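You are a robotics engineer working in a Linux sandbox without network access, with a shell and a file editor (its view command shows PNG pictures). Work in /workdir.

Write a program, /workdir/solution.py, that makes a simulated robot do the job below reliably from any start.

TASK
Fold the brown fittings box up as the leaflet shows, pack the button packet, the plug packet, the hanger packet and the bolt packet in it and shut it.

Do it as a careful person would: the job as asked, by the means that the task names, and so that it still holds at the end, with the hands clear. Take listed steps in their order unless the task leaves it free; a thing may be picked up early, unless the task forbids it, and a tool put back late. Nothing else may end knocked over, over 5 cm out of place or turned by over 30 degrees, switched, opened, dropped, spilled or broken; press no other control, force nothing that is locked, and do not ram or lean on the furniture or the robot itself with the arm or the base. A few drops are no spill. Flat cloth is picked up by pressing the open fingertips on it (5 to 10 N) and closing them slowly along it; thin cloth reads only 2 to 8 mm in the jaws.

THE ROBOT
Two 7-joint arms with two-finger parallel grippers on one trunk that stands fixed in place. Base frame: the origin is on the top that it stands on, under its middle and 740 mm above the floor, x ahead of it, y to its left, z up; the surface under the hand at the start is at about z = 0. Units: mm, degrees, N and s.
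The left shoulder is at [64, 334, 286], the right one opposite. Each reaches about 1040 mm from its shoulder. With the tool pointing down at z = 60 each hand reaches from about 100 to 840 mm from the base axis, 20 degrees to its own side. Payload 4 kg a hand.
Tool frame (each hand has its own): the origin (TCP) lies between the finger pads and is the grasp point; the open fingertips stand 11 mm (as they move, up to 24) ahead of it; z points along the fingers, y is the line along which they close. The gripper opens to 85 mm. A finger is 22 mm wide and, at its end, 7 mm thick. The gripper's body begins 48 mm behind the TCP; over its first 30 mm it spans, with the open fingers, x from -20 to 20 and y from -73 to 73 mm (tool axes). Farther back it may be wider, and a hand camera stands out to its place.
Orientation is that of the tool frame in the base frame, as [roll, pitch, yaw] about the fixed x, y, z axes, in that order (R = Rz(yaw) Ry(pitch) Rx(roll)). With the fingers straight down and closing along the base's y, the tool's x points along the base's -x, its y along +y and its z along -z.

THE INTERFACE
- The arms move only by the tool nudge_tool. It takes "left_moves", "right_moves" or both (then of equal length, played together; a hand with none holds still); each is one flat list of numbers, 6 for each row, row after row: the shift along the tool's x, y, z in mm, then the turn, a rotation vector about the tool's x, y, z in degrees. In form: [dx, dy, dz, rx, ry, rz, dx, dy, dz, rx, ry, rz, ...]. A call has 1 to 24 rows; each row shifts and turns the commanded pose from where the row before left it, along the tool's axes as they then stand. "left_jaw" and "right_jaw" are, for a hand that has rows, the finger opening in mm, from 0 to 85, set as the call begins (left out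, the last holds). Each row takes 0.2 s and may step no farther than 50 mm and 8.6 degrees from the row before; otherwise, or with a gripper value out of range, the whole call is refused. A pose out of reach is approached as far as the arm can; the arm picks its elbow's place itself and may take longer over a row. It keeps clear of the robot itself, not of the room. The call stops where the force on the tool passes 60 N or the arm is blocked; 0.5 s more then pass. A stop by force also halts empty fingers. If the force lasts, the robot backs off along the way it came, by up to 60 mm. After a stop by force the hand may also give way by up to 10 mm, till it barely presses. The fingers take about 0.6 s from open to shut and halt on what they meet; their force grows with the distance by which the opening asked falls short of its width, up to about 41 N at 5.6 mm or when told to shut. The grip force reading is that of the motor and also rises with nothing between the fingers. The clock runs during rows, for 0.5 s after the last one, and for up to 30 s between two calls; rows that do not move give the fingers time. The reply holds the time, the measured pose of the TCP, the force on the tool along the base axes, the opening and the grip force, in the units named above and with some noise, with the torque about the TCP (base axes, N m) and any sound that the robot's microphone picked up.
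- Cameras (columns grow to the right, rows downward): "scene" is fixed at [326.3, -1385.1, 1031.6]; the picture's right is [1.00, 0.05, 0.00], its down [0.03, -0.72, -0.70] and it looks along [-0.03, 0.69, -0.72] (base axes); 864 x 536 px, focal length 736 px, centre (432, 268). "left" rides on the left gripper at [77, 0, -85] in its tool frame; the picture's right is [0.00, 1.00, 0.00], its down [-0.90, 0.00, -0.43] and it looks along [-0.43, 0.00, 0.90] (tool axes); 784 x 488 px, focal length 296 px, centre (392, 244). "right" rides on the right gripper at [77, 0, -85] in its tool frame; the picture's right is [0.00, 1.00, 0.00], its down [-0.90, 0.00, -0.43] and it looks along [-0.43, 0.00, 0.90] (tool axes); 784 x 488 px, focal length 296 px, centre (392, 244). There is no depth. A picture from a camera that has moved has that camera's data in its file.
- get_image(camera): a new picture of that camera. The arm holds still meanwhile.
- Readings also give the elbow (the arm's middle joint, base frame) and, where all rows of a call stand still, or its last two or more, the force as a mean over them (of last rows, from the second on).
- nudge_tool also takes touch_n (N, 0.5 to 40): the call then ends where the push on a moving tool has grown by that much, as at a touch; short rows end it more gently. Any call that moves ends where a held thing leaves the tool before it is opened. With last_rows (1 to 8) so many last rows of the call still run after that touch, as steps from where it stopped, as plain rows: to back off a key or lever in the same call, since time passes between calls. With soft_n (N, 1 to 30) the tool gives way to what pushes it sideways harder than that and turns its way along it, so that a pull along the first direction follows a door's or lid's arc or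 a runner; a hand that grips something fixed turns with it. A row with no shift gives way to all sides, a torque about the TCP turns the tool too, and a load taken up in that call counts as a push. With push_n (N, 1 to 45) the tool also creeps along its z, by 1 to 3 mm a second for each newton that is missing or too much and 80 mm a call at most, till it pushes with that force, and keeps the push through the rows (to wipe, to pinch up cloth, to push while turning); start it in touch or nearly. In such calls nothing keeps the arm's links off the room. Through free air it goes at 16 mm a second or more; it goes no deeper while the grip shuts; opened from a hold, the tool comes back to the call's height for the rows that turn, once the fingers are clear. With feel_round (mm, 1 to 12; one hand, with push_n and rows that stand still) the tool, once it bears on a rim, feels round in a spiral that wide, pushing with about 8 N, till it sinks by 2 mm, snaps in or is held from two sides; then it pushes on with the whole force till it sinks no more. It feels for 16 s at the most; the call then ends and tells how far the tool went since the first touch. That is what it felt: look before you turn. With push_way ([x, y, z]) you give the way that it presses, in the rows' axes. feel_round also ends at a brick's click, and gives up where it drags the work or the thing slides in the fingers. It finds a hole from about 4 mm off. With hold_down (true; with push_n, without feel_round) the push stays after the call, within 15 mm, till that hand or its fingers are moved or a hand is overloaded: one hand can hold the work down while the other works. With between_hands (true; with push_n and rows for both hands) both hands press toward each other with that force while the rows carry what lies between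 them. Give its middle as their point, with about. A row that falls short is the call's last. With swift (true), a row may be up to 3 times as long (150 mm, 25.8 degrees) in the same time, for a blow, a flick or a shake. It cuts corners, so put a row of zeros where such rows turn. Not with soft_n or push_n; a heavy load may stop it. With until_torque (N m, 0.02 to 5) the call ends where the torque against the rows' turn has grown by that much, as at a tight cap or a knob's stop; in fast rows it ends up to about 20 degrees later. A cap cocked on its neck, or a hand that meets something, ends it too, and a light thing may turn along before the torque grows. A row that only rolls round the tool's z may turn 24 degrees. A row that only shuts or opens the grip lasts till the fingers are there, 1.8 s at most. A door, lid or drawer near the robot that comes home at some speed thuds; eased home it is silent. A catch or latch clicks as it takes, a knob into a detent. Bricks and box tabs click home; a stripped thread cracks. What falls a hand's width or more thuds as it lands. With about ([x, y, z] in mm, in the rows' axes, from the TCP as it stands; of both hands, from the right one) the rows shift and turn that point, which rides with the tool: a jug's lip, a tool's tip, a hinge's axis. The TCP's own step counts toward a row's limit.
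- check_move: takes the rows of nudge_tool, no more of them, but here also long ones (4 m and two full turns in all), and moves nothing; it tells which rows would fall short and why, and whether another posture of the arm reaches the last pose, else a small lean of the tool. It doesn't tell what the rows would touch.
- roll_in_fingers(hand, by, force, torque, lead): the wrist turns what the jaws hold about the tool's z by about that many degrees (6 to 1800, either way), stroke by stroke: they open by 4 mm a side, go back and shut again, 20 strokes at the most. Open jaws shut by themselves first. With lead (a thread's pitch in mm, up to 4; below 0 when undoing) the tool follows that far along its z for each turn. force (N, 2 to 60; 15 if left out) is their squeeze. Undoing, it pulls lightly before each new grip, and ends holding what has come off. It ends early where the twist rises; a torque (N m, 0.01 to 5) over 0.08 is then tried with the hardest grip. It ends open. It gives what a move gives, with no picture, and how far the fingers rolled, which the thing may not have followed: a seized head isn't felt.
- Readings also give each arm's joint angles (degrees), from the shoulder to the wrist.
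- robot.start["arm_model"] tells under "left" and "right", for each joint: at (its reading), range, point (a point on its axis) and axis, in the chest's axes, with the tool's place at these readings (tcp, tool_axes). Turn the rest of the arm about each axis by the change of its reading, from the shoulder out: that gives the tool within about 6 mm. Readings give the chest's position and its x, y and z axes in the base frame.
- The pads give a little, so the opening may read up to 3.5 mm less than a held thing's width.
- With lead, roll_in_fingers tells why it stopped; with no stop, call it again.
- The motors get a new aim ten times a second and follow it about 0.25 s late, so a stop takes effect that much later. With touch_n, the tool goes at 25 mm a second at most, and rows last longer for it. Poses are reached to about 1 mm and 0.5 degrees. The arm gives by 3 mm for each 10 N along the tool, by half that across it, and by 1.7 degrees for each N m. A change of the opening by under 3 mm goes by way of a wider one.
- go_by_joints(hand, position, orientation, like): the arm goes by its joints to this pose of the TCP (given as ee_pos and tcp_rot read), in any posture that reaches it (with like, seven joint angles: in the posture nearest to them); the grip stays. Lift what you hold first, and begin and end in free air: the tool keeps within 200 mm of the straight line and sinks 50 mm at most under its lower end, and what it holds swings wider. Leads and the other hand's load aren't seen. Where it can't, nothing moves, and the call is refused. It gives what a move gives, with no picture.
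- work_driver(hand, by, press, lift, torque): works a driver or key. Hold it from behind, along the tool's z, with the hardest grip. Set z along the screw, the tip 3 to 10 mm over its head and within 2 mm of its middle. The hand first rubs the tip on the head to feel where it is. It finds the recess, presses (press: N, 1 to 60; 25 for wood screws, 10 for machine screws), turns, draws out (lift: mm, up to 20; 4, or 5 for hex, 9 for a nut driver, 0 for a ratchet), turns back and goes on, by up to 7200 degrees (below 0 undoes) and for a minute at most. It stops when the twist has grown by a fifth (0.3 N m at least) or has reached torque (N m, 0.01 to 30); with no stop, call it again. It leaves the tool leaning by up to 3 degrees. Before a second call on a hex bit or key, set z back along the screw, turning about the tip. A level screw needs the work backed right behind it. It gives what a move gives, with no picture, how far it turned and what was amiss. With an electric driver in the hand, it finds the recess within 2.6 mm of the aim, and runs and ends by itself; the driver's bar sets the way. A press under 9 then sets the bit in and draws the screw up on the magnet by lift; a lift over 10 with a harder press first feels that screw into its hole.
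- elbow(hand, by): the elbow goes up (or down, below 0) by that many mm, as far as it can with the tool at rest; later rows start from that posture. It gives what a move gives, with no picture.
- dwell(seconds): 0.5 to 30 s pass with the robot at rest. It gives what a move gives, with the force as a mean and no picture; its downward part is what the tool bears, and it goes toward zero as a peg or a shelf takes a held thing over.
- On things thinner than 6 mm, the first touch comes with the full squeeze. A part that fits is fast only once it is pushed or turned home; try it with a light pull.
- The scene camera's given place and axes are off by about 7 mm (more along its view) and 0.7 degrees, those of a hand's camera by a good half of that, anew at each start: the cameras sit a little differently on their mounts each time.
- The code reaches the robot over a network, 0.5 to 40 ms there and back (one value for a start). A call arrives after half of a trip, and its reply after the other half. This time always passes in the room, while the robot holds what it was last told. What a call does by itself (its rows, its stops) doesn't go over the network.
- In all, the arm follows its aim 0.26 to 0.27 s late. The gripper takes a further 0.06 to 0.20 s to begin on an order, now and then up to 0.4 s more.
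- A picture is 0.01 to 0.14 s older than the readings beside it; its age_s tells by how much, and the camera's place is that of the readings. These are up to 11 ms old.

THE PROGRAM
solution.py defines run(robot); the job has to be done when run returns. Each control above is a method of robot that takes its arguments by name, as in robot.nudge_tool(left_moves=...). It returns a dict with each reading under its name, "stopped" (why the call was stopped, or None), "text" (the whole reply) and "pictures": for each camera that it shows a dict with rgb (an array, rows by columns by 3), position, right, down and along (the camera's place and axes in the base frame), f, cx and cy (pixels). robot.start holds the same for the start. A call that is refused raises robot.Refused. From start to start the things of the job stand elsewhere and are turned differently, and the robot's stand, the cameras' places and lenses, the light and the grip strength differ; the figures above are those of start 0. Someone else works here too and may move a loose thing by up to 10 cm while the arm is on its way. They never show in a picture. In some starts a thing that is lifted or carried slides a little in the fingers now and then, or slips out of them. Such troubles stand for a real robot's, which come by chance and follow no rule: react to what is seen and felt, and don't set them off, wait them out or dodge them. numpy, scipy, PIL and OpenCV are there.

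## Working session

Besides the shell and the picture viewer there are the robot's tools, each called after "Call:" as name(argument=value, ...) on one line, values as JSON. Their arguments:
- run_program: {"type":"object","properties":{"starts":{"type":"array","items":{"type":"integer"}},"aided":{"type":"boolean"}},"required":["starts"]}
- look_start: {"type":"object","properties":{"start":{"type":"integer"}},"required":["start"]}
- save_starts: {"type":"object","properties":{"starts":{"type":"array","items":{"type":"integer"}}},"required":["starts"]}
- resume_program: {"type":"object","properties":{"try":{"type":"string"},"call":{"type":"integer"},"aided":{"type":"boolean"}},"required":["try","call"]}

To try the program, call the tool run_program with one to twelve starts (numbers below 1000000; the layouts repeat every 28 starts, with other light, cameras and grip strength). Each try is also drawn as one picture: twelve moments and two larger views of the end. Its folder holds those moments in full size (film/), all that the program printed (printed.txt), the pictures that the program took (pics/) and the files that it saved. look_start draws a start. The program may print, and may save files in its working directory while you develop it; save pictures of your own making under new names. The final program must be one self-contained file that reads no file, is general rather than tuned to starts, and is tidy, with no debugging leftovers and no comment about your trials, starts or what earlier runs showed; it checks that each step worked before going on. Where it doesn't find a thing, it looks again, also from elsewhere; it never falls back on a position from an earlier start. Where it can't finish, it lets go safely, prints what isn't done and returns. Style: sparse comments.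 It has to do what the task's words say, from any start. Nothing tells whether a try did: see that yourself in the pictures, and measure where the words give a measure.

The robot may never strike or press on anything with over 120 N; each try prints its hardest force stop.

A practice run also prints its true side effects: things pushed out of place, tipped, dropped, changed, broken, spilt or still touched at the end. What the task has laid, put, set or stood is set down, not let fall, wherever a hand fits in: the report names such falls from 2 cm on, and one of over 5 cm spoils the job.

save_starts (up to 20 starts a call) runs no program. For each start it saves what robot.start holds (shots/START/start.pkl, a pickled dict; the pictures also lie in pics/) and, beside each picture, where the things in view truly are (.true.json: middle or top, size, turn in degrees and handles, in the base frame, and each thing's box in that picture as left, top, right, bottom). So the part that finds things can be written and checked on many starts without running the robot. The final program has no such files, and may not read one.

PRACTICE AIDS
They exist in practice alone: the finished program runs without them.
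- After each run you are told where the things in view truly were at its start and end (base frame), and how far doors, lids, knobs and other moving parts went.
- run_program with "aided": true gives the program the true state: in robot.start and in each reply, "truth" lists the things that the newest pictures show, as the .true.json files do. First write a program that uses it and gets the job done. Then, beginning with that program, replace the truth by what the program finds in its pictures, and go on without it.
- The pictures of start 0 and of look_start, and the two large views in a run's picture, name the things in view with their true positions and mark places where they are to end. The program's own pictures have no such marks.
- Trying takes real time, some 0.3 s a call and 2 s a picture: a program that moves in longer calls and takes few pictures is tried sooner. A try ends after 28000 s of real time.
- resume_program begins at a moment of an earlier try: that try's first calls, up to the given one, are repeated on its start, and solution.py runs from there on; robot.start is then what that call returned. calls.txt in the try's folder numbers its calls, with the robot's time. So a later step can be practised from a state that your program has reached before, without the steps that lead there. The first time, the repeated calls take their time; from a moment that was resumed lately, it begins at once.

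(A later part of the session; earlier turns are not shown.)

```bash
cd /workdir && ls && wc -l src/*.py
```

```text
build
crop
dev
exp
film
fk
last
lg
pics
runs
shots
sm
solution.py
src
start0
summ.py
  249 src/a_geom.py
  128 src/b_box.py
  289 src/c_vision.py
  231 src/d_arms.py
  453 src/e_ways.py
  222 src/f_plan.py
  497 src/g_job.py
 2069 total
```

```bash
cd /workdir && cat src/g_job.py
```

```text
# ---------------------------------------------------------------- the job

Grasp = namedtuple("Grasp", "score hand jaw width poses")


class Job:
    def __init__(self, robot):
        self.rig = Rig(robot)
        self.arms = {hand: Arm(self.rig, hand) for hand in HANDS}
        self.done, self.packets, self.owners, self.holding = frozenset(), {}, {}, {}
        self.room = self.place = self.planner = None
        self.barred, self.tried_spots, self.misses = set(), [], Counter()

    @property
    def shape(self):
        return shape_after(self.done)

    # -------- looking

    def survey(self):
        """Looks all round from above the furniture, and finds the table, the leaflet, the blank and the packets."""
        spots, views = {}, [View(*item, self.rig.mounts) for item in self.rig.reply["pictures"].items()]
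        for hand, arm in self.arms.items():
            T, foot = arm.measured(), SHOULDER[hand] * (1, 1, 0)
            out = vec(min(T[0, 3], 310), T[1, 3], 0) - foot
            spots[hand] = foot + unit(out) * np.clip(norm(out), 250, 450) + Z * 420, atan(out[1], out[0])
            arm.move(raised(T, 350 - T[2, 3]), pose(spots[hand][0], T[:3, :3]), step=45)
        for rolls in ((-135, -45, 45, 135), (165, 90, 0, -90)):
            for roll in rolls:
                for hand, arm in self.arms.items():
                    arm.jump(pointing(*spots[hand], roll=roll))
                views += self.rig.look(*HANDS)
            views += self.rig.look("scene")
            table_score, table = find_table(views)
            leaflet_score, leaflet, table = find_leaflet(views, table)
            note("room", table_score, table, leaflet_score, leaflet)
            if table_score > 0.1 and leaflet_score > 0.45:
                break
        else:
            raise Failed("the table and the leaflet weren't both found")
        self.room = Room(table, leaflet)
        for camera in CAMERAS:
            self.rig.mounts.white[camera] = table_white([view for view in views if view.camera == camera], self.room)
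        fit = self.find_box(views[3:])
        self.rig.mounts.offsets, self.rig.mounts.certainty = fit.offsets, fit.certainty
        for name in PACKETS:
            self.find_packet(name, views[3:])
        self.planner = Planner(self.room, self.place)

    def lookouts(self, *spots):
        """Views of these spots from one side after another."""
        for toward, spot in product((0, 90, 270, 180, 45, 315), spots):
            tip = vec(spot[0] + 110 * cos(toward), spot[1] + 110 * sin(toward), 220)
            options = [(self.room.margin(hand, T[None], [np.eye(4)], 85)[0], hand, T) for hand in HANDS
                       for T in (pointing(tip, toward, lean) for lean in (0, 15, -15))]
            margin, hand, T = max(options, key=lambda option: min(option[0], 30))
            if margin > 10:
                self.travel(self.arms[hand], T)
                yield self.rig.look(hand, "scene")

    def find_box(self, views):
        """Finds the box wherever it is now."""
        spots = [self.room.table if self.place is None else self.place]
        for more in chain([[]], self.lookouts(*spots)):
            views = views + more
            guesses = [self.place, find_card(views, self.shape, self.room)[1]]
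            fits = [fit_card(views, self.shape, guess, (25, 12, 6, 3)) for guess in guesses if guess is not None]
            fit = max(fits, key=lambda fit: fit.share - 0.25 * self.turned_round(fit), default=None)
            note("find_box", [(f.place, f.doubt, f.share) for f in fits], fit=fit)
            if fit and fit.share > 0.4 and fit.doubt < 1.5:
                self.place = fit.place
                return fit
        raise Failed("the box wasn't found")

    def turned_round(self, fit):
        return self.place is not None and abs(wrap(fit.place[2] - self.place[2])) > 70

    def check_box(self, *cameras):
        """Corrects the box's place, which must be about right."""
        views = self.rig.look(*cameras)
        fit = fit_card(views, self.shape, self.place, (12, 6, 3))
        note("check_box", fit.place - self.place, fit=fit, job=self, views=views)
        change = norm((fit.place - self.place) * (1, 1, 3))
        if change > 14 or fit.share < 0.14 + change / 50:
            raise Failed("the box isn't where it was")
        self.place = fit.place
        return views

    def find_packet(self, name, views, *spots):
        spots += (*(sighting.place for sighting in self.packets.values()), self.place)
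        for more in chain([views], self.lookouts(*spots)):
            sighting = min((find_packet(view, name, self.room) for view in more), key=lambda found: found.error)
            note("packet", name, sighting)
            if sighting.error < 6:
                self.packets[name] = sighting
                return
        raise Failed(f"the {name} packet wasn't found")

    def take_stock(self):
        """Finds everything anew. A packet that lies in the box where no hand can grip it counts as packed."""
        self.find_box(self.rig.look(*CAMERAS))
        views = self.rig.look(*CAMERAS)
        for name in list(self.packets):
            self.find_packet(name, views, self.packets[name].place)
            if self.in_box(self.packets[name]) and not any(self.any_grasp(name, hand).hand for hand in HANDS):
                del self.packets[name]

    # -------- getting about

    def travel(self, arm, T, make_room=True):
        other, into_box = self.arms[OTHER[arm.hand]], inv(planar((0, 0, 0) if self.place is None else self.place))

        def gap(posture):
            height = (posture.centres[..., 2] - posture.radii).min(-1) - 62
            over_table = self.room.on_table(posture.T[..., :3, 3]) + (-20 if arm.loaded() else np.inf)
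            return np.min([height, over_table, self.room.gap(posture), posture.gap(other.posture()),
                           self.shape.gap(apply(into_box, posture.centres), posture.radii)], 0)

        if norm(difference(arm.aim, T)) < 0.5:
            return
        make_room = make_room and other.hand not in self.holding
        if Posture(arm.hand, T, 85 * make_room).gap(other.posture()) > (10 if make_room else -5):
            for refused in range(5):
                route = next(islice(arm.routes(T, gap), refused, None), None)
                if route is None:
                    break
                with suppress(Refused):
                    for via in route:
                        arm.jump(via)
                    return
                note("refused", arm.hand, len(route), arm.reading("joint angles"), Posture(arm.hand, via).joints, other.reading("joint angles"))
        if not make_room:
            raise NoWay(f"the {arm.hand} arm found no way")
        self.rest(other, [arm.measured(), T])
        self.travel(arm, T, False)

    def rest(self, arm, poses):
        """Takes an arm as far as the room allows from the other's way through these poses."""
        hand, joints = arm.hand, Posture(OTHER[arm.hand], np.array(poses)).joints
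        passing = forward(OTHER[hand], np.linspace(joints[:-1], joints[1:], 2 + 8 // len(poses)).reshape(-1, 7))
        spots = [*product(range(-60, 161, 10), (270, 370), (120, -100)), *product(range(-150, 1, 10), [185], [165])]
        rests = np.array([pose(SHOULDER[hand]) @ turn(Z, azimuth * MIRROR[hand]) @ pointing((far, 0, high))
                          for azimuth, far, high in spots])
        apart = Posture(hand, rests[:, None], 85).gap(Posture(OTHER[hand], passing[None], 85)).min(1)
        scores = np.minimum(apart, 130) - 0.02 * norm(rests[:, :3, 3] - arm.measured()[:3, 3], axis=1)
        scores[self.room.margin(hand, rests, [np.eye(4)], 85) < 12] = -np.inf
        while scores.max() > -np.inf:
            T = rests[scores.argmax()]
            with suppress(NoWay):
                return self.travel(arm, T, False)
            scores[norm((rests - T)[:, :2, 3], axis=1) < 170] = -np.inf

    def keep_apart(self, arm, poses, least=50):
        other = self.arms[OTHER[arm.hand]]
        if Posture(arm.hand, np.array(poses), 85).gap(other.posture()).min() < least:
            self.rest(other, [arm.measured(), *poses])

    def hover(self, arm, frame, way):
        arm.grip(min(arm.jaw, way.jaw))
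        self.travel(arm, frame @ way.poses[0])
        arm.frame = frame
        arm.settle(way.jaw)

    def approach(self, arm, way):
        """Brings a hand to where a way begins, checking the box's place from there."""
        self.hover(arm, planar(self.place), way)
        self.check_box(arm.hand, *self.holding, "scene")
        arm.frame = planar(self.place)
        arm.move(way.poses[0])

    def take_hold(self, arm, hold):
        self.approach(arm, hold)
        self.holding[arm.hand] = hold
        hold.perform(arm)

    def release(self, arm):
        self.keep_apart(arm, [raised(arm.measured(), 100)], 5)
        self.holding.pop(arm.hand).release(arm)

    def let_go(self):
        """Takes both hands up and off the work."""
        for arm in 2 * sorted(self.arms.values(), key=lambda arm: arm.hand in self.holding):
            with suppress(Failed):
                arm.frame = np.eye(4)
                if arm.loaded():
                    arm.move(raised(arm.aim, 20 - arm.height()), step=5, touch_n=3)
                if arm.jaw < arm.width() - 1:
                    arm.grip(min(arm.width() + 16, 85))
                if arm.height() < HOVER + 15:
                    arm.move(raised(arm.aim, HOVER + 30 - arm.height()), step=10)
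        self.holding.clear()

    # -------- moving the box

    def carry(self, move):
        arm, grasp = self.arms[move.hand], move.grasp
        self.keep_apart(arm, [planar(self.place) @ grasp.poses[0], *planar(move.path) @ grasp.poses[1]])
        self.take_hold(arm, grasp)
        path = self.planner.path(self.done, self.place, move)
        turned = np.cumsum(np.abs(np.diff(path[:, 2]))) // 30
        for part in np.unique(turned):
            places = path[1:][turned == part]
            arm.move(*inv(arm.frame) @ planar(places) @ grasp.poses[1])
            self.place, arm.frame = places[-1], planar(places[-1])
            note("  carried", self.place, arm.reading("joint angles"), arm=arm)
            grasp.check(arm)
            arm.raise_elbow()
        self.release(arm)

    def drag(self, move):
        """Draws the flat blank along under the fingertips, which slip on it by about a third."""
        for _ in range(14):
            path = self.planner.path(self.done, self.place, move) * (1, 1, 0)
            if norm(path[-1] - path[0]) < 6:
                return
            shift = next(end - path[0] for k, end in reversed(list(enumerate(path))) if k == 1 or (
                norm(end - path[0]) < 130 and segment_distance(path[:k], path[0], end).max() < 6))
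            frames = planar(self.place + np.outer((-0.24, 0.5, 1.24), shift))
            margin, hand, press = max(
                ((self.room.margin(hand, frames, press.poses, 0).min(), hand, press)
                 for press, hand in product(DRAGS, HANDS)), key=lambda it: min(it[0], 25) - it[2].lean / 8)
            if margin <= 0:
                raise Failed("no hand can reach to drag the blank")
            arm = self.arms[hand]
            self.keep_apart(arm, frames @ press.poses[1])
            self.hover(arm, frames[0], press)
            press.drag(arm, 1.48 * shift @ frames[0, :3, :3])
            self.place = self.place + shift
            note("dragged", hand, press.lean, shift, self.place)
            self.find_box(self.rig.look(hand, "scene"))

    # -------- the packets

    def packet_grasp(self, name, hand, skews, rolls):
        place, size = self.packets[name][1:]
        others = [apply(planar(other.place), outline(block(other.size, 0)[[0, 2, 6, 4], :2], 6)[0] + Z * other.size[2])
                  for key, other in self.packets.items() if key != name]
        tree, best = cKDTree(np.vstack(others + [-Z * 1000])), Grasp(0, *[None] * 4)
        for skew, roll, spare in product(skews, rolls, (26, 12)):
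            width = size[0 if roll % 180 else 1]
            jaw = min(width + spare, 85)
            T = pointing(Z * max(6, 3 + 11 * abs(sin(skew))), roll, skew, jaw=width)
            posture, poses = Posture(hand, planar(place) @ T, jaw), [raised(T, HOVER), T]
            near = min((tree.query(posture.centres)[0] - posture.radii).min(),
                       self.shape.gap(apply(inv(planar(self.place)), posture.centres), posture.radii))
            score = min(self.room.margin(hand, planar([place]), poses, jaw)[0], 3 * (near + 3),
                        AMPLE - abs(skew) / 10 - (26 - jaw + width) / 3)
            if score > best.score:
                best = Grasp(score, hand, jaw, width, poses)
        return best

    def packing_grasp(self, name, hand=None):
        return self.packet_grasp(name, hand or self.owners[name], (0,), (0, 180))

    def any_grasp(self, name, hand=None):
        return self.packet_grasp(name, hand or self.owners[name], (0, 14, -14, 28, -28, 42, -42), (0, 180, 90, 270))

    def ease(self, name, hand):
        room = self.any_grasp(name, hand).score + min(self.packing_grasp(name, hand).score, 10)
        return room / 4 ** self.misses[name, hand]

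    def share_out(self):
        """Decides which hand sees to which packet: all to one hand if that is about as easy."""
        ease = {hand: {name: self.ease(name, hand) for name in self.packets} for hand in HANDS}
        main = max(HANDS, key=lambda hand: sum(ease[hand].values()))
        self.owners = {name: main if ease[main][name] > ease[OTHER[main]][name] / 2 else OTHER[main]
                       for name in self.packets}
        self.done = self.done.union(PACKING) - {("pack", hand) for hand in self.owners.values()}

    def aim_at_packet(self, name, choose):
        """Hovers over a packet till it is seen to lie where the hand will close."""
        for _ in range(4):
            grasp, expected = choose(name), self.packets[name]
            if not grasp.hand:
                raise Failed(f"there is no room to grip the {name} packet")
            arm = self.arms[grasp.hand]
            self.keep_apart(arm, planar(expected.place) @ np.array(grasp.poses))
            try:
                self.hover(arm, planar(expected.place), grasp)
            except NoWay:
                self.misses[name, arm.hand] += 1
                raise
            self.find_packet(name, self.rig.look(arm.hand), expected.place)
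            off = self.packets[name].place - expected.place
            off[2] = wrap(2 * off[2]) / 2
            if norm(off) < 9 and norm(arm.measured()[:3, 3] - (arm.frame @ grasp.poses[0])[:3, 3]) < 9:
                arm.frame = planar(expected.place + off)
                return arm, grasp
        raise Failed(f"the {name} packet wasn't seen clearly")

    def shift_packet(self, name, arm, grasp, target, into_box=False):
        """Picks a packet up and sets it down with its frame at target."""
        def held():
            return arm.jaw == 0 and abs(arm.width() - grasp.width) < 8

        def set_down():
            with suppress(Failed):
                arm.land(grasp.poses[1])
            note("  put", name, arm=arm)
            if not held():
                raise Failed(f"the {name} packet slipped")
            if (arm.here() - grasp.poses[1])[2, 3] > 24:
                arm.move(grasp.poses[0])
                raise Failed(f"something was in the {name} packet's way")
            arm.grip(min(grasp.width + 10, 85))
            arm.move(raised(arm.here(), 40), grasp.poses[0])

        origin = arm.frame
        arm.move(raised(grasp.poses[1], 70))
        arm.lower(grasp.poses[1])
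        if arm.force()[2] > 3.5:
            raise Failed(f"a finger came down on the {name} packet")
        arm.grip(0)
        note("  picked", name, arm=arm)
        if not held():
            raise Failed(f"the {name} packet isn't between the fingers")
        try:
            arm.move(grasp.poses[0], step=20)
            self.travel(arm, target @ grasp.poses[0])
            if into_box and held():
                target = inv(planar(self.place)) @ target
                self.check_box(arm.hand, "scene")
                target = planar(self.place) @ target
            arm.frame = target
            arm.move(grasp.poses[0])
            set_down()
        except Failed:
            if held():
                self.travel(arm, origin @ grasp.poses[0])
                arm.frame = origin
                set_down()
            raise
        self.packets[name] = self.packets[name]._replace(place=place_of(target))

    def swept_gap(self, actions):
        """Gives a function for the distance of points from the table area that the actions need."""
        free, corner, cell = np.ones((500, 560), np.uint8), vec(-1000, -1400), 5
        for done, place, action in actions:
            points, places = shape_after(done).shadow, [place]
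            if isinstance(action, Move):
                places += list(action.path)
            else:
                points = np.vstack([points, step_for(action).trodden])
            for spots in apply(planar(places), points):
                cv2.fillConvexPoly(free, cv2.convexHull(np.int32((spots[:, 1::-1] - corner[::-1]) / cell + 0.5)), 0)
        distance = ndimage.distance_transform_edt(free) * cell
        return lambda points: distance[tuple(np.int32((points[:, :2] - corner) / cell + 0.5).T)]

    def free_spot(self, name, grasp, actions):
        """A place for a packet, out of the way of as many of the actions as can be, and how many those are."""
        places = vec(*product(range(-400, 900, 20), range(-1000, 1001, 20), range(0, 360, 60)))
        places = places[(self.room.on_table(places) > 60) & (self.room.furniture_gap(places * (1, 1, 0)) > 60)]
        poses = grasp.poses + [pointing(Z * z) for z in (6, HOVER)]
        taken = self.tried_spots + [other.place for key, other in self.packets.items() if key != name]
        apart = [norm((places - spot)[:, :2], axis=1) - 75 for spot in taken]
        room = np.min([self.room.margin(grasp.hand, planar(places), poses, 85), *apart], 0)
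        far = norm((places - self.packets[name].place)[:, :2], axis=1)
        for count in range(len(actions), 0, -1):
            scores = np.minimum(room, self.swept_gap(actions[:count])(places) - 55)
            if scores.max() > 12:
                return count, places[np.where(scores > 12, np.minimum(scores, 35) - 0.04 * far, -np.inf).argmax()]
        return 0, None

    def park(self, name, actions):
        grasps = [self.any_grasp(name, hand) for hand in (self.owners[name], OTHER[self.owners[name]])]
        hand = max(grasps, key=lambda grasp: grasp.score > 0 and self.free_spot(name, grasp, actions)[0]).hand
        arm, grasp = self.aim_at_packet(name, partial(self.any_grasp, hand=hand))
        count, place = self.free_spot(name, grasp, actions)
        if not count:
            raise Failed(f"there is no free spot for the {name} packet")
        note("park", name, hand, grasp.score, place, grasp.score, len(actions) - count)
        self.keep_apart(arm, planar(place) @ np.array(grasp.poses))
        self.tried_spots.append(place)
        self.shift_packet(name, arm, grasp, planar(place))
        self.tried_spots.pop()

    def in_box(self, sighting):
        corners = apply(inv(planar(self.place)) @ planar(sighting.place), block(sighting.size, 0))
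        return (np.abs(corners[:, :2]) < (SIDE_X + 5, END_Y + 2)).all()

    def in_the_way(self, actions):
        """The packets which the first action comes near and which can't stay where they are."""
        first, later = self.swept_gap(actions[:1]), self.swept_gap(actions)
        waiting = []
        for name, (_, place, size) in self.packets.items():
            corners = apply(planar(place), block(size, 0))
            soon = first(corners).min() < 70 or actions[0][2] == ("pack", self.owners[name])
            if soon and (later(corners).min() < 18 or self.packing_grasp(name).score < 5):
                waiting.append(name)
        return waiting

    def pack(self, hand):
        while names := [name for name in self.packets if self.owners[name] == hand]:
            name = max(names, key=lambda name: self.packing_grasp(name).score)
            arm, grasp = self.aim_at_packet(name, self.packing_grasp)
            slots = raised(planar(self.place) @ planar([(*SLOTS[name], yaw) for yaw in (0, 180)]), CARD)
            slot = slots[self.room.margin(arm.hand, slots, grasp.poses, 48).argmax()]
            self.keep_apart(arm, slot @ np.array(grasp.poses))
            self.shift_packet(name, arm, grasp, slot, into_box=True)
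            del self.packets[name]

    def check_packed(self):
        views = next(self.lookouts(self.place))
        for name in PACKETS:
            self.find_packet(name, views)
            if self.in_box(self.packets[name]):
                del self.packets[name]
        if self.packets:
            raise Failed("not all packets are in the box")

    # -------- the steps

    def fold(self, name, hand, way, hold):
        arm, other = self.arms[hand], self.arms[OTHER[hand]]
        if name == "lid" and "lid crease" not in self.done:
            self.check_packed()
        note("  with", hand, getattr(getattr(way, "pad", 0), "skew", ""), "hold", hold.lean, hold.poses[1][:2, 3], "at", self.place)
        self.keep_apart(other, planar(self.place) @ np.array(hold.poses))
        self.take_hold(other, hold)
        self.approach(arm, way)
        if name == "lid":
            self.done |= {"lid crease"}
            way.perform(arm, other, hold)
        elif name == "back":
            way.lift(arm, other)
        else:
            way.perform(arm)
        self.release(other)
        if name not in ("front", "back"):
            self.check_folded(name, self.rig.look(hand, "scene"))

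    def check_folded(self, name, views):
        vacated = sprung_lids() if name == "lid" else [points_on(name, self.shape.poses)]
        if any(shows_card(views, points, shape_after(self.done | {name}), planar(self.place)) for points in vacated):
            raise Failed("the panel didn't stay folded")
        if name == "lid":
            sightings = [find_packet(view, packet, self.room) for view in views for packet in PACKETS]
            note("  shut", [sighting.error for sighting in sightings])
            if sum(sighting.error < 6 and self.in_box(sighting) for sighting in sightings) > 1:
                raise Failed("the box is still open")

    def advance(self):
        """Plans the rest of the job and does the first thing in that plan."""
        self.share_out()
        choices = {name: best_options(self.room, name, planar([self.place]), 1, self.barred)[1][0]
                   for name in next_steps(self.done)}
        actions = self.planner.plan(self.done, self.place, [name for name in choices if choices[name]])
        action, waiting = actions[0][2], self.in_the_way(actions)
        if waiting:
            return self.park(max(waiting, key=lambda name: self.any_grasp(name).score), actions)
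        note("==", action if not isinstance(action, Move) else (action.hand, action.target), job=self)
        try:
            if isinstance(action, Move):
                (self.carry if action.grasp else self.drag)(action)
                self.barred.clear()
            elif action in PACKING:
                self.pack(action[1])
            else:
                self.fold(action, *choices[action])
                self.done |= {action}
        except Failed as failure:
            self.planner.discourage(action, self.place)
            if isinstance(failure, NoWay) and not isinstance(action, Move):
                self.barred.add(choices[action])
            raise

    def finish(self):
        self.survey()
        lost, failures = False, 0
        for _ in range(100):
            try:
                if lost:
                    self.take_stock()
                lost = False
                self.advance()
            except Failed as failure:
                note("FAILED", failure, trace=True)
                lost, failures = True, failures + 1
                if failures > 24:
                    raise
                print(f"Trying again: {failure}")
                self.let_go()
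            if not next_steps(self.done):
                return
        raise Failed("the job took too many steps")


def run(robot):
    job = Job(robot)
    note("start", job=job)
    try:
        job.finish()
    except Failed as failure:
        left = [name for name in sum(PHASES, []) if name not in job.done]
        print(f"Not finished: {failure}. Steps not done: {left}")
    finally:
        job.let_go()
```

```bash
cd /workdir && cat src/e_ways.py
```

```text
# ---------------------------------------------------------------- ways of doing each step
# A way has a jaw opening, the box frame poses that it needs room for (the first one in free air)
# and a perform method. A way of holding the box also has a release method, and a reach beyond which
# the arm is too soft for it.

HOVER = 105
AMPLE = 22
STIFFNESS = vec(1.5, 1.5, 2.5)
SLOTS = {"button": (-37, 35), "plug": (38, 35), "hanger": (-36, -25), "bolt": (40, -25)}


class Pad:
    """Tool poses by where the outer finger's inner tip corner is: how far out from a line, how high."""

    def __init__(self, origin, out, flip, skew=0):
        self.origin, self.out, self.flip, self.skew = origin, out, flip, skew

    def at(self, far, high, jaw=40, lean=8):
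        z, y = -self.out * sin(lean) - Z * cos(lean), Z * sin(lean) - self.out * cos(lean)
        corner = self.origin + self.out * far + Z * (high + 11 * abs(sin(self.skew)))
        return turn(self.out, self.skew, corner) @ tool(corner + y * jaw / 2 - z * tip_length(jaw), z, y * self.flip)

    def shut(self, far, high, lean=20):
        """The same by the inner edge of the shut fingertips."""
        return self.at(far + 6.5 * cos(lean), high - 6.5 * sin(lean), 0, lean)


def crease_point(name, along):
    panel = PANELS[name]
    return vec(*panel.hinge, 0) + np.abs(np.cross(Z, panel.out)) * along


def touching(point, normal, attitude):
    """Shut fingers in that attitude with their tips against a face at point."""
    return pose(point + normal * (np.abs(normal @ attitude[:3, :2]) @ (11, 6.5))) @ attitude


def pry(arm, out, arc, away, force):
    """Presses a finger on a flat panel's edge, at arc[0], and lifts the panel along the arc by friction.

    Gives how far the edge yielded."""
    for push in (force, force + 2, force + 4):
        floor, depth = arm.land(pose(out * 9) @ arc[0]) - 1.2, 9
        for _ in range(5):
            shift = pose(Z * floor - out * depth)
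            arm.move(shift @ arc[0], step=5)
            missing, yielded = push - arm.force() @ out, (arc[0] - arm.here())[:3, 3] @ out
            note("  pry", floor, depth, yielded, arm=arm)
            if missing < 1.5 or yielded > 13:
                break
            depth += min(missing, 4)
        arm.move(*(shift @ T for T in arc[1:]))
        note("  lifted", arm=arm)
        lifted = arm.force() @ out > 2.5
        arm.move(*away, step=14)
        if lifted:
            return yielded
        if yielded > 13:
            break
    raise Failed("the card's edge slipped off the finger")


class Press:
    """Holds the card down with shut fingers."""
    jaw, reach = 0, 860

    def __init__(self, spot, toward, lean, roll, force):
        self.attitude, self.lean, self.force = pointing((0, 0, 0), toward, lean, roll), lean, force
        down = pose(spot + Z * (np.abs(self.attitude[2, :2]) @ (11, 6.5))) @ self.attitude
        self.poses = [raised(down, HOVER - spot[2]), down]

    @staticmethod
    def corrected(arm, force):
        """The aim that should give this push, straight down."""
        return pose((arm.force() - Z * force) / STIFFNESS) @ inv(arm.frame) @ arm.aim

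    def bear(self, arm, force):
        arm.land(self.poses[1])
        for _ in range(2):
            arm.move(self.corrected(arm, force), step=3, rest=2)
        note("  bear", arm=arm)

    def perform(self, arm):
        self.bear(arm, 14)
        arm.push_way = unit(difference(arm.measured(), arm.aim)[0]).tolist()
        force = min(self.force, float(np.interp(arm.posture().reach, (570, 760, self.reach), (40, 28.5, 20))))
        for _ in range(2):
            T = self.corrected(arm, arm.force()[2])
            arm.move(T, rest=4, push_n=force, push_way=arm.push_way, hold_down=True)
            note("  hold", force, arm=arm)

    @staticmethod
    def lift_off(arm):
        arm.move(rest=3, push_n=2, push_way=arm.push_way)
        note("  eased", arm=arm)
        arm.aim = arm.measured()
        arm.move(raised(arm.here(), 15), rest=1)
        arm.aim = arm.measured()

    def release(self, arm):
        self.lift_off(arm)
        arm.move(self.poses[0])

    def drag(self, arm, shift):
        self.bear(arm, 8)
        arm.move(pose(shift) @ inv(arm.frame) @ arm.aim, step=6)
        note("  drag", arm=arm)
        arm.move(arm.here(), raised(arm.here(), HOVER))


class Pinch:
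    """Holds a standing wall between the fingers."""
    reach = 970

    def __init__(self, name, along, skew, flip):
        self.jaw, self.thickness, inset = (28, 9.6, 3.5) if name == "front" else (56, CARD, 0)
        out = PANELS[name].out
        spot = crease_point(name, along) - out * inset + Z * (26 if name in WINGS else 31)
        upright = Pad(spot, out, flip).at(0, 0, 0, 0)
        down = turn(np.cross(Z, np.abs(np.cross(Z, out))), skew, spot) @ upright
        self.wide = pose(out * (6 if name in SIDES else 0)) @ down
        self.name, self.lean, self.poses = name, abs(skew), [raised(self.wide, HOVER - 31), down]

    def perform(self, arm):
        arm.lower(self.wide)
        arm.move(self.poses[1], step=2, jaw=22)
        arm.grip(0)
        note("  pinch", arm=arm)
        self.check(arm)

    def check(self, arm):
        if not -2.2 < arm.width() - self.thickness < 3:
            raise Failed("the wall isn't between the fingers")

    def release(self, arm):
        arm.grip(min(self.jaw, 40))
        arm.move(raised(inv(arm.frame) @ arm.aim, HOVER - 31))


class Fold:
    """Lifts a flat panel and bends it past upright, so that it springs back to about upright."""
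    jaw = 40

    def __init__(self, name, along, flip, length, angle):
        self.pad, self.length, self.angle = Pad(crease_point(name, along), PANELS[name].out, flip), length, angle
        self.poses = [self.pad.at(length + 9, HOVER), self.pad.at(length + 9, 0), self.against(100),
                      self.against(angle)]

    def against(self, angle):
        radius = 0.71 * self.length
        return self.pad.at(radius * cos(angle) + 1.5 * sin(angle), 1.5 + radius * sin(angle) - 1.5 * cos(angle))

    def perform(self, arm):
        at, L = self.pad.at, self.length
        arc = [at(8 + (L - 8) * cos(a), (L - 4) * sin(a)) for a in (0, 3, *range(8, 51, 7))]
        yielded = pry(arm, self.pad.out, arc, [at(L - 6, 0.6 * L), at(L + 7, 0.35 * L)], 14)
        arm.move(at(L + 6, 4), step=12)
        arm.frame = arm.frame @ pose(-self.pad.out * min(0.8 * yielded, 8))
        arm.move(*(at((L - 3) * cos(a), L * sin(a) - 13) for a in (20, 30, 40, 50)),
                 *map(self.against, np.linspace(70, self.angle, 6)), step=12)
        arm.dwell(6)
        note("  bent", arm=arm)
        bent = arm.force() @ (self.pad.out * sin(self.angle) - Z * cos(self.angle)) > 1.2
        arm.move(*map(self.against, np.linspace(self.angle, 60, 5)), at(25, 75), self.poses[0])
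        if not bent:
            raise Failed("the panel wasn't felt to bend")


class Ear:
    """Sweeps an ear in round its crease, then sets its side upright again."""
    jaw = 0

    def __init__(self, name, toward, lean, roll):
        _, self.sx, self.sy = name
        self.attitude = pointing((0, 0, 0), atan(self.sy * sin(toward), self.sx * cos(toward)), lean, roll)
        # A front ear that stays too far in jams the inner wall; a back ear that stays too far out, the back wall.
        self.angle = 156 if self.sy > 0 else 131
        self.poses = [raised(self.against(-26), HOVER - 12), *map(self.against, (-26, 40, 90, self.angle)),
                      self.beside(122, 35)]

    def against(self, angle):
        radius, z = np.interp(angle, (0, 90), (47, 38)), np.interp(angle, (20, 60, 110), (12, 20, 36))
        along = vec(-self.sx * sin(angle), self.sy * cos(angle), 0)
        normal = vec(self.sx * cos(angle), self.sy * sin(angle), 0)
        crease = vec(self.sx * (SIDE_X + 0.2 * z), self.sy * 78.2, z)
        return touching(crease + along * radius + normal * 2, normal, self.attitude)

    def beside(self, x, z):
        return touching(vec(self.sx * x, self.sy * 50, z), self.sx * X, self.attitude)

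    def perform(self, arm):
        arm.lower(self.against(-26))
        arm.move(*map(self.against, np.linspace(-12, self.angle, 12)))
        arm.dwell(6)
        note("  ear", arm=arm)
        arm.move(*(raised(self.against(a), z) for a, z in ((118, 4), (94, 14), (70, 26), (70, 55))),
                 self.beside(122, 75), self.beside(122, 35))
        arm.move(self.beside(87, 35), touch_n=7)
        arm.dwell(2)
        note("  side", arm=arm)
        arm.move(self.beside(112, 38), self.beside(112, 80), self.poses[0])


class LiftFront:
    """Lifts the front wall by the side edge of the inner wall."""
    jaw = 0

    def __init__(self, sx, roll):
        self.sx, self.roll = sx, roll
        self.poses = [self.at(103, -170, HOVER), self.at(103, -170, 0), self.at(84, -132, 72)]

    def at(self, x, y, z):
        return pointing((self.sx * x, y, z), 90 - 90 * self.sx, 1, self.roll)

    def perform(self, arm):
        arc = [self.at(92.5, -END_Y - 88 * cos(a), 87 * sin(a)) for a in (0, 4, 8, 13, 18, 24, 30, 37, 44, 50, 56)]
        pry(arm, self.sx * X, arc, [self.at(106, -131, 72), self.at(106, -170, 60)], 10)
        arm.move(self.poses[0])


class RollFront:
    """Raises the front wall, rolls the inner wall over the ears and presses its tabs home."""
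    jaw = 44

    def __init__(self, flip, skew):
        self.pad = pad = Pad(np.zeros(3), -Y, flip, skew)
        self.poses = [pad.shut(212, HOVER), pad.shut(212, 12), pad.shut(45, 55), pad.at(160, 42, 55, 38),
                      pad.at(84, 42, 55, 38), pad.at(84, 7, 30, -3), pad.at(77, HOVER, 0, 0)]

    def perform(self, arm):
        at, shut, clicks = self.pad.at, self.pad.shut, arm.rig.clicks
        arm.grip(0)
        arm.lower(shut(212, 12))
        arm.move(shut(175, 12), shut(150, 40), shut(125, 68), shut(100, 80), step=14)
        note("  up", arm=arm)
        over = [(a, np.interp(a, (45, 80), (0, 13))) for a in (0, 20, 40, 60, 75, 90, 105)]
        arm.move(*(shut(END_Y - 27 * sin(a) + 1.5 * cos(a) - ahead * cos(20),
                        54.5 + 27 * cos(a) + 1.5 * sin(a) + ahead * sin(20)) for a, ahead in over), step=3)
        arm.dwell(4)
        note("  over", arm=arm)
        arm.move(shut(60, 80), shut(90, 90), shut(130, 90), shut(190, 90), step=15)
        note("  free", arm=arm)
        arm.grip(55)
        arm.move(at(200, 60, 55, 30), at(185, 42, 55, 34), at(160, 42, 55, 38))
        arm.move(at(83.7, 42, 55, 38), step=12)
        note("  in", arm=arm)
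        for jaw, z, lean in ((48, 42, 30), (44, 42, 20), (44, 42, 10), (40, 40, 3), (37, 24, 0), (33, 8, 0),
                             (25, 7, -2), (17, 7, -3), (12, 7, -3), (0, 7, -3)):
            arm.move(at(83.7, z, max(jaw, 10), lean), jaw=jaw, step=4, swing=3, rest=2)
            note("  roll", jaw, z, arm=arm)
            if norm(arm.force()) > 28:
                raise Failed("the inner wall jammed")
        for _ in range(5):
            if arm.width() > 11.5:
                arm.dwell(3)
                arm.grip(24)
                arm.grip(0)
                note("  pump", arm=arm)
        arm.grip(25)
        arm.move(at(91.2, 75, 25, 0))
        arm.grip(0)
        for x in (0, -25, 25):
            arm.move(pose(X * x) @ at(76.5, 62, 0, 0))
            arm.move(pose(X * x) @ at(76.5, 46, 0, 0), step=2, touch_n=24)
            note("  click", arm.rig.clicks, arm=arm)
            arm.move(pose(X * x) @ at(76.5, 62, 0, 0))
            if arm.rig.clicks >= clicks + 2:
                break
        arm.move(self.poses[-1])
        if arm.rig.clicks < 2:
            raise Failed("the tabs didn't click home")


class Reach:
    """Stands for the room that a hand needs to put packets in."""
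    jaw, lean = 48, 0

    def __init__(self, roll):
        self.poses = [pointing((x, y, z), roll=roll) for (x, y), z in zip(SLOTS.values(), (HOVER, 9, 9, 9))]
        self.poses.append(raised(self.poses[0], 9 - HOVER))


class LiftBack(Pinch):
    """Breaks the back wall's crease, lifting the lid by a wing."""

    def __init__(self, name, skew, flip):
        super().__init__(name, 225, skew, flip)
        self.jaw = 40
        self.poses += [self.lifted(30), self.lifted(56), self.lifted(56) @ pose(-Z * 50)]

    def lifted(self, angle):
        pads = apply(self.poses[1], Z * 14)[0]
        spot = apply(turn(X, angle, vec(0, END_Y, 1.5)), pads + Y * angle / 40)[0]
        return pose(spot - pads) @ turn(X, 0.55 * angle, pads) @ self.poses[1]

    def lift(self, arm, other):
        self.perform(arm)
        level = other.height()
        for angles in np.linspace(3.5, 56, 16).reshape(4, 4):
            arm.move(*map(self.lifted, angles))
            note("  lift", other.height() - level, arm=arm)
            if other.height() > level + 3:
                arm.move(*map(self.lifted, np.linspace(angles[-1], 0, 8)))
                raise Failed("the back wall caught on an ear")
        arm.dwell(2)
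        note("  back", arm=arm)
        self.check(arm)
        arm.grip(30)
        arm.move(self.poses[-1])


class Steady(Press):
    """Bears on the front wall, and from there tucks the flap in."""

    def __init__(self, toward, lean, roll):
        super().__init__(vec(0, -81, RIM - 2), toward, lean, roll, 15)
        self.poses += [self.edge(-125, 76), self.edge(-70, 84), self.edge(-70, 66)]

    def edge(self, y, z):
        return touching(vec(0, y, z - 3), -Y, self.attitude)

    def release(self, arm):
        arm.move(self.edge(-125, HOVER + 20))


class Shut:
    """Raises the back wall and brings the lid down while the other hand tucks the flap in."""
    jaw = 0

    def __init__(self, lean, skew, flip):
        self.at, self.lean = Pad(np.zeros(3), Y, flip, skew).shut, lean
        self.poses = [self.at(335, 140, 30), self.at(335, 14, 30), self.behind(45), self.behind(88), self.over(45),
                      self.upon(20), self.at(-20, 54, lean)]

    def behind(self, angle):
        return self.at(END_Y + 1.5 + 185 * cos(angle), 1.5 + 185 * sin(angle), 30)

    def over(self, angle):
        return self.at(END_Y + 1.5 - 120 * sin(angle), RIM + 120 * cos(angle), max(30 - angle / 2, self.lean))

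    def upon(self, slope, y=10):
        heel = 13 * max(sin(self.lean - slope), 0)
        return self.at(y, 54 + (1.5 + heel + (END_Y - y) * sin(slope)) / cos(slope), self.lean)

    def tuck(self, arm, other, hold, deeper):
        arm.move(*map(self.upon, (40, 32, 25)), step=6)
        note("  25", arm=arm)
        other.move(hold.edge(-115, 86))
        other.move(hold.edge(deeper - 69, 84), step=5)
        note("  tuck", arm=other)
        stages = ((23, -68, 81), (21, -67, 78), (19, -66, 75.5), (17, -65.5, 73), (15, -65, 70.5), (13, -65, 68),
                  (11.5, -65.5, 67), (10, -66, 66))
        arm.rig.play({arm: [arm.frame @ self.upon(slope) for slope, _, _ in stages],
                      other: [other.frame @ hold.edge(y + deeper, z) for _, y, z in stages]})
        note("  10", arm=arm)
        note("  10", arm=other)
        other.move(hold.edge(-125, 90), hold.edge(-125, HOVER))
        return arm.force()[2] < 12 and not arm.move(*map(self.upon, (7, 4, 2)), step=3, touch_n=12)

    def perform(self, arm, other, hold):
        arm.lower(self.poses[1])
        arm.move(self.at(278, 12, 30), step=6)
        for poses in (map(self.behind, (20, 30, 40, 50)), map(self.behind, (60, 70, 80, 88)),
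                      map(self.over, (8, 15, 23, 30, 38, 45))):
            arm.move(*poses, step=20)
            note("  raise", arm=arm)
            if norm(arm.force()) > 15:
                raise Failed("the lid jammed")
        hold.lift_off(other)
        other.move(hold.edge(-125, 76))
        if not any(self.tuck(arm, other, hold, deeper) for deeper in (0, 5, 10)):
            raise Failed("the lid didn't go in")
        arm.move(self.upon(0), step=3)
        note("  0", arm=arm)
        front = raised(self.upon(0, -20), -1.5)
        arm.move(raised(self.upon(0), 9), raised(front, 10), front, step=10)
        arm.dwell(6)
        note("  front", arm=arm)
        arm.move(raised(front, 15), self.over(45))


Step = namedtuple("Step", "options swept trodden")


def presses(spots, rolls=(0, 90, 180, 270), force=40):
    attitudes = [(0, 0, roll) for roll in range(0, 360, 45)] + list(product(range(0, 360, 45), (16, 27, 38), rolls))
    return [Press(vec(*spot, CARD), *attitude, force) for spot in spots for attitude in attitudes]


def pinches(names, grips):
    return [Pinch(name, along, skew, flip) for name in names for along, skew in grips for flip in (1, -1)]


def phase_shapes(name):
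    """The card before and after the phase that this step belongs to."""
    index = next(k for k, phase in enumerate(PHASES) if name in phase)
    return [shape_after(frozenset(sum(PHASES[:k], []))) for k in (index, index + 1)]


def hands_apart(way, hold):
    (a, ra), (b, rb) = ((apply(np.array(w.poses), hand_spheres(w.jaw)[:, :3]), hand_spheres(w.jaw)[:, 3])
                        for w in (way, hold))
    return (norm(a[:, None, :, None] - b[None, :, None], axis=-1) - ra[:, None] - rb).min()


def awkwardness(way, hold):
    """Grows with the holding hand's lean, and with the lever by which prying would turn the card round it."""
    lever = abs(np.cross(way.pad.out, (way.poses[1] - hold.poses[1])[:3, 3])[2]) if isinstance(way, Fold) else 0
    return max(hold.lean - 20, 0) / 5 + max(lever - 45, 0) / 5


@cache
def step_for(name):
    """The pairs of a working and a holding way that can do a step, each with a score, and the room it sweeps."""
    flips, rolls, skews, lifted = (1, -1), (0, 180), (0, 18, -18), ["base"]
    if name in SIDES:
        ways = [Fold(name, along, flip, 53.3, 138) for along in (0, 25, -25) for flip in flips]
        holds = presses([(-20 * name[1], y) for y in (-20, 20, -48, 48)])
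        lifted = [ear for ear in EARS if ear[1] == name[1]]
    elif name in EARS:
        ways = [Ear(name, *attitude, roll) for attitude in ((20, 18), (0, 13), (-25, 13)) for roll in rolls]
        holds = presses([(-20 * name[1], -15 * name[2]), (15 * name[1], -15 * name[2])])
    elif name == "front":
        ways, holds = [LiftFront(sx, roll) for sx in flips for roll in rolls], presses([(0, -45)])
        lifted = ["front", "inner"]
    elif name == "inner":
        ways = [RollFront(flip, skew) for skew in skews for flip in flips]
        holds = pinches(SIDES, ((38, 0), (25, 14), (15, 28)))
    elif name in PACKING:
        around = at_height(rectangle(-125, 125, -120, 330), 0)
        return Step([(AMPLE, Reach(roll), None) for roll in rolls], np.zeros((1, 3)), around)
    elif name == "back":
        ways = [LiftBack(wing, skew, flip) for skew in (14, 0, 28) for wing in WINGS for flip in flips]
        holds, lifted = presses([(0, -15), (0, 20)], force=26), ["back", "lid"]
    elif name == "lid":
        ways = [Shut(lean, skew, flip) for skew in skews for lean in (8, 30) for flip in flips]
        holds = [Steady(*attitude) for attitude in product((-90, -125, -55), (17, 28), (0, 90, 270))]
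    elif name == "flap":
        ways, holds = [Fold(name, 0, flip, 45.5, 116) for flip in flips], presses([(0, 180), (0, 155)])
        lifted = [name]
    else:
        ways = [Fold(name, along, flip, 45.3, 161) for along in (245, 225) for flip in flips]
        holds, lifted = presses([(-15 * name[1], 190), (-25 * name[1], 165)]), [name]
    holds = [hold for hold in holds if all(
        shape.gap(apply(hold.poses[1], hand_spheres(0)[4:, :3]), hand_spheres(0)[4:, 3]) > 3
        for shape in phase_shapes(name))]
    options = [(min(3 * (hands_apart(way, hold) - 2), AMPLE - awkwardness(way, hold)), way, hold)
               for way in ways for hold in holds]
    tips = np.vstack([apply(T, hand_spheres(way.jaw)[:4, :3]) for way in ways for T in way.poses])
    return Step(sorted((option for option in options if option[0] > 6), key=lambda option: -option[0]),
                hull(np.vstack([PANELS[panel].corners for panel in lifted])), tips[tips[:, 2] < 50])
```

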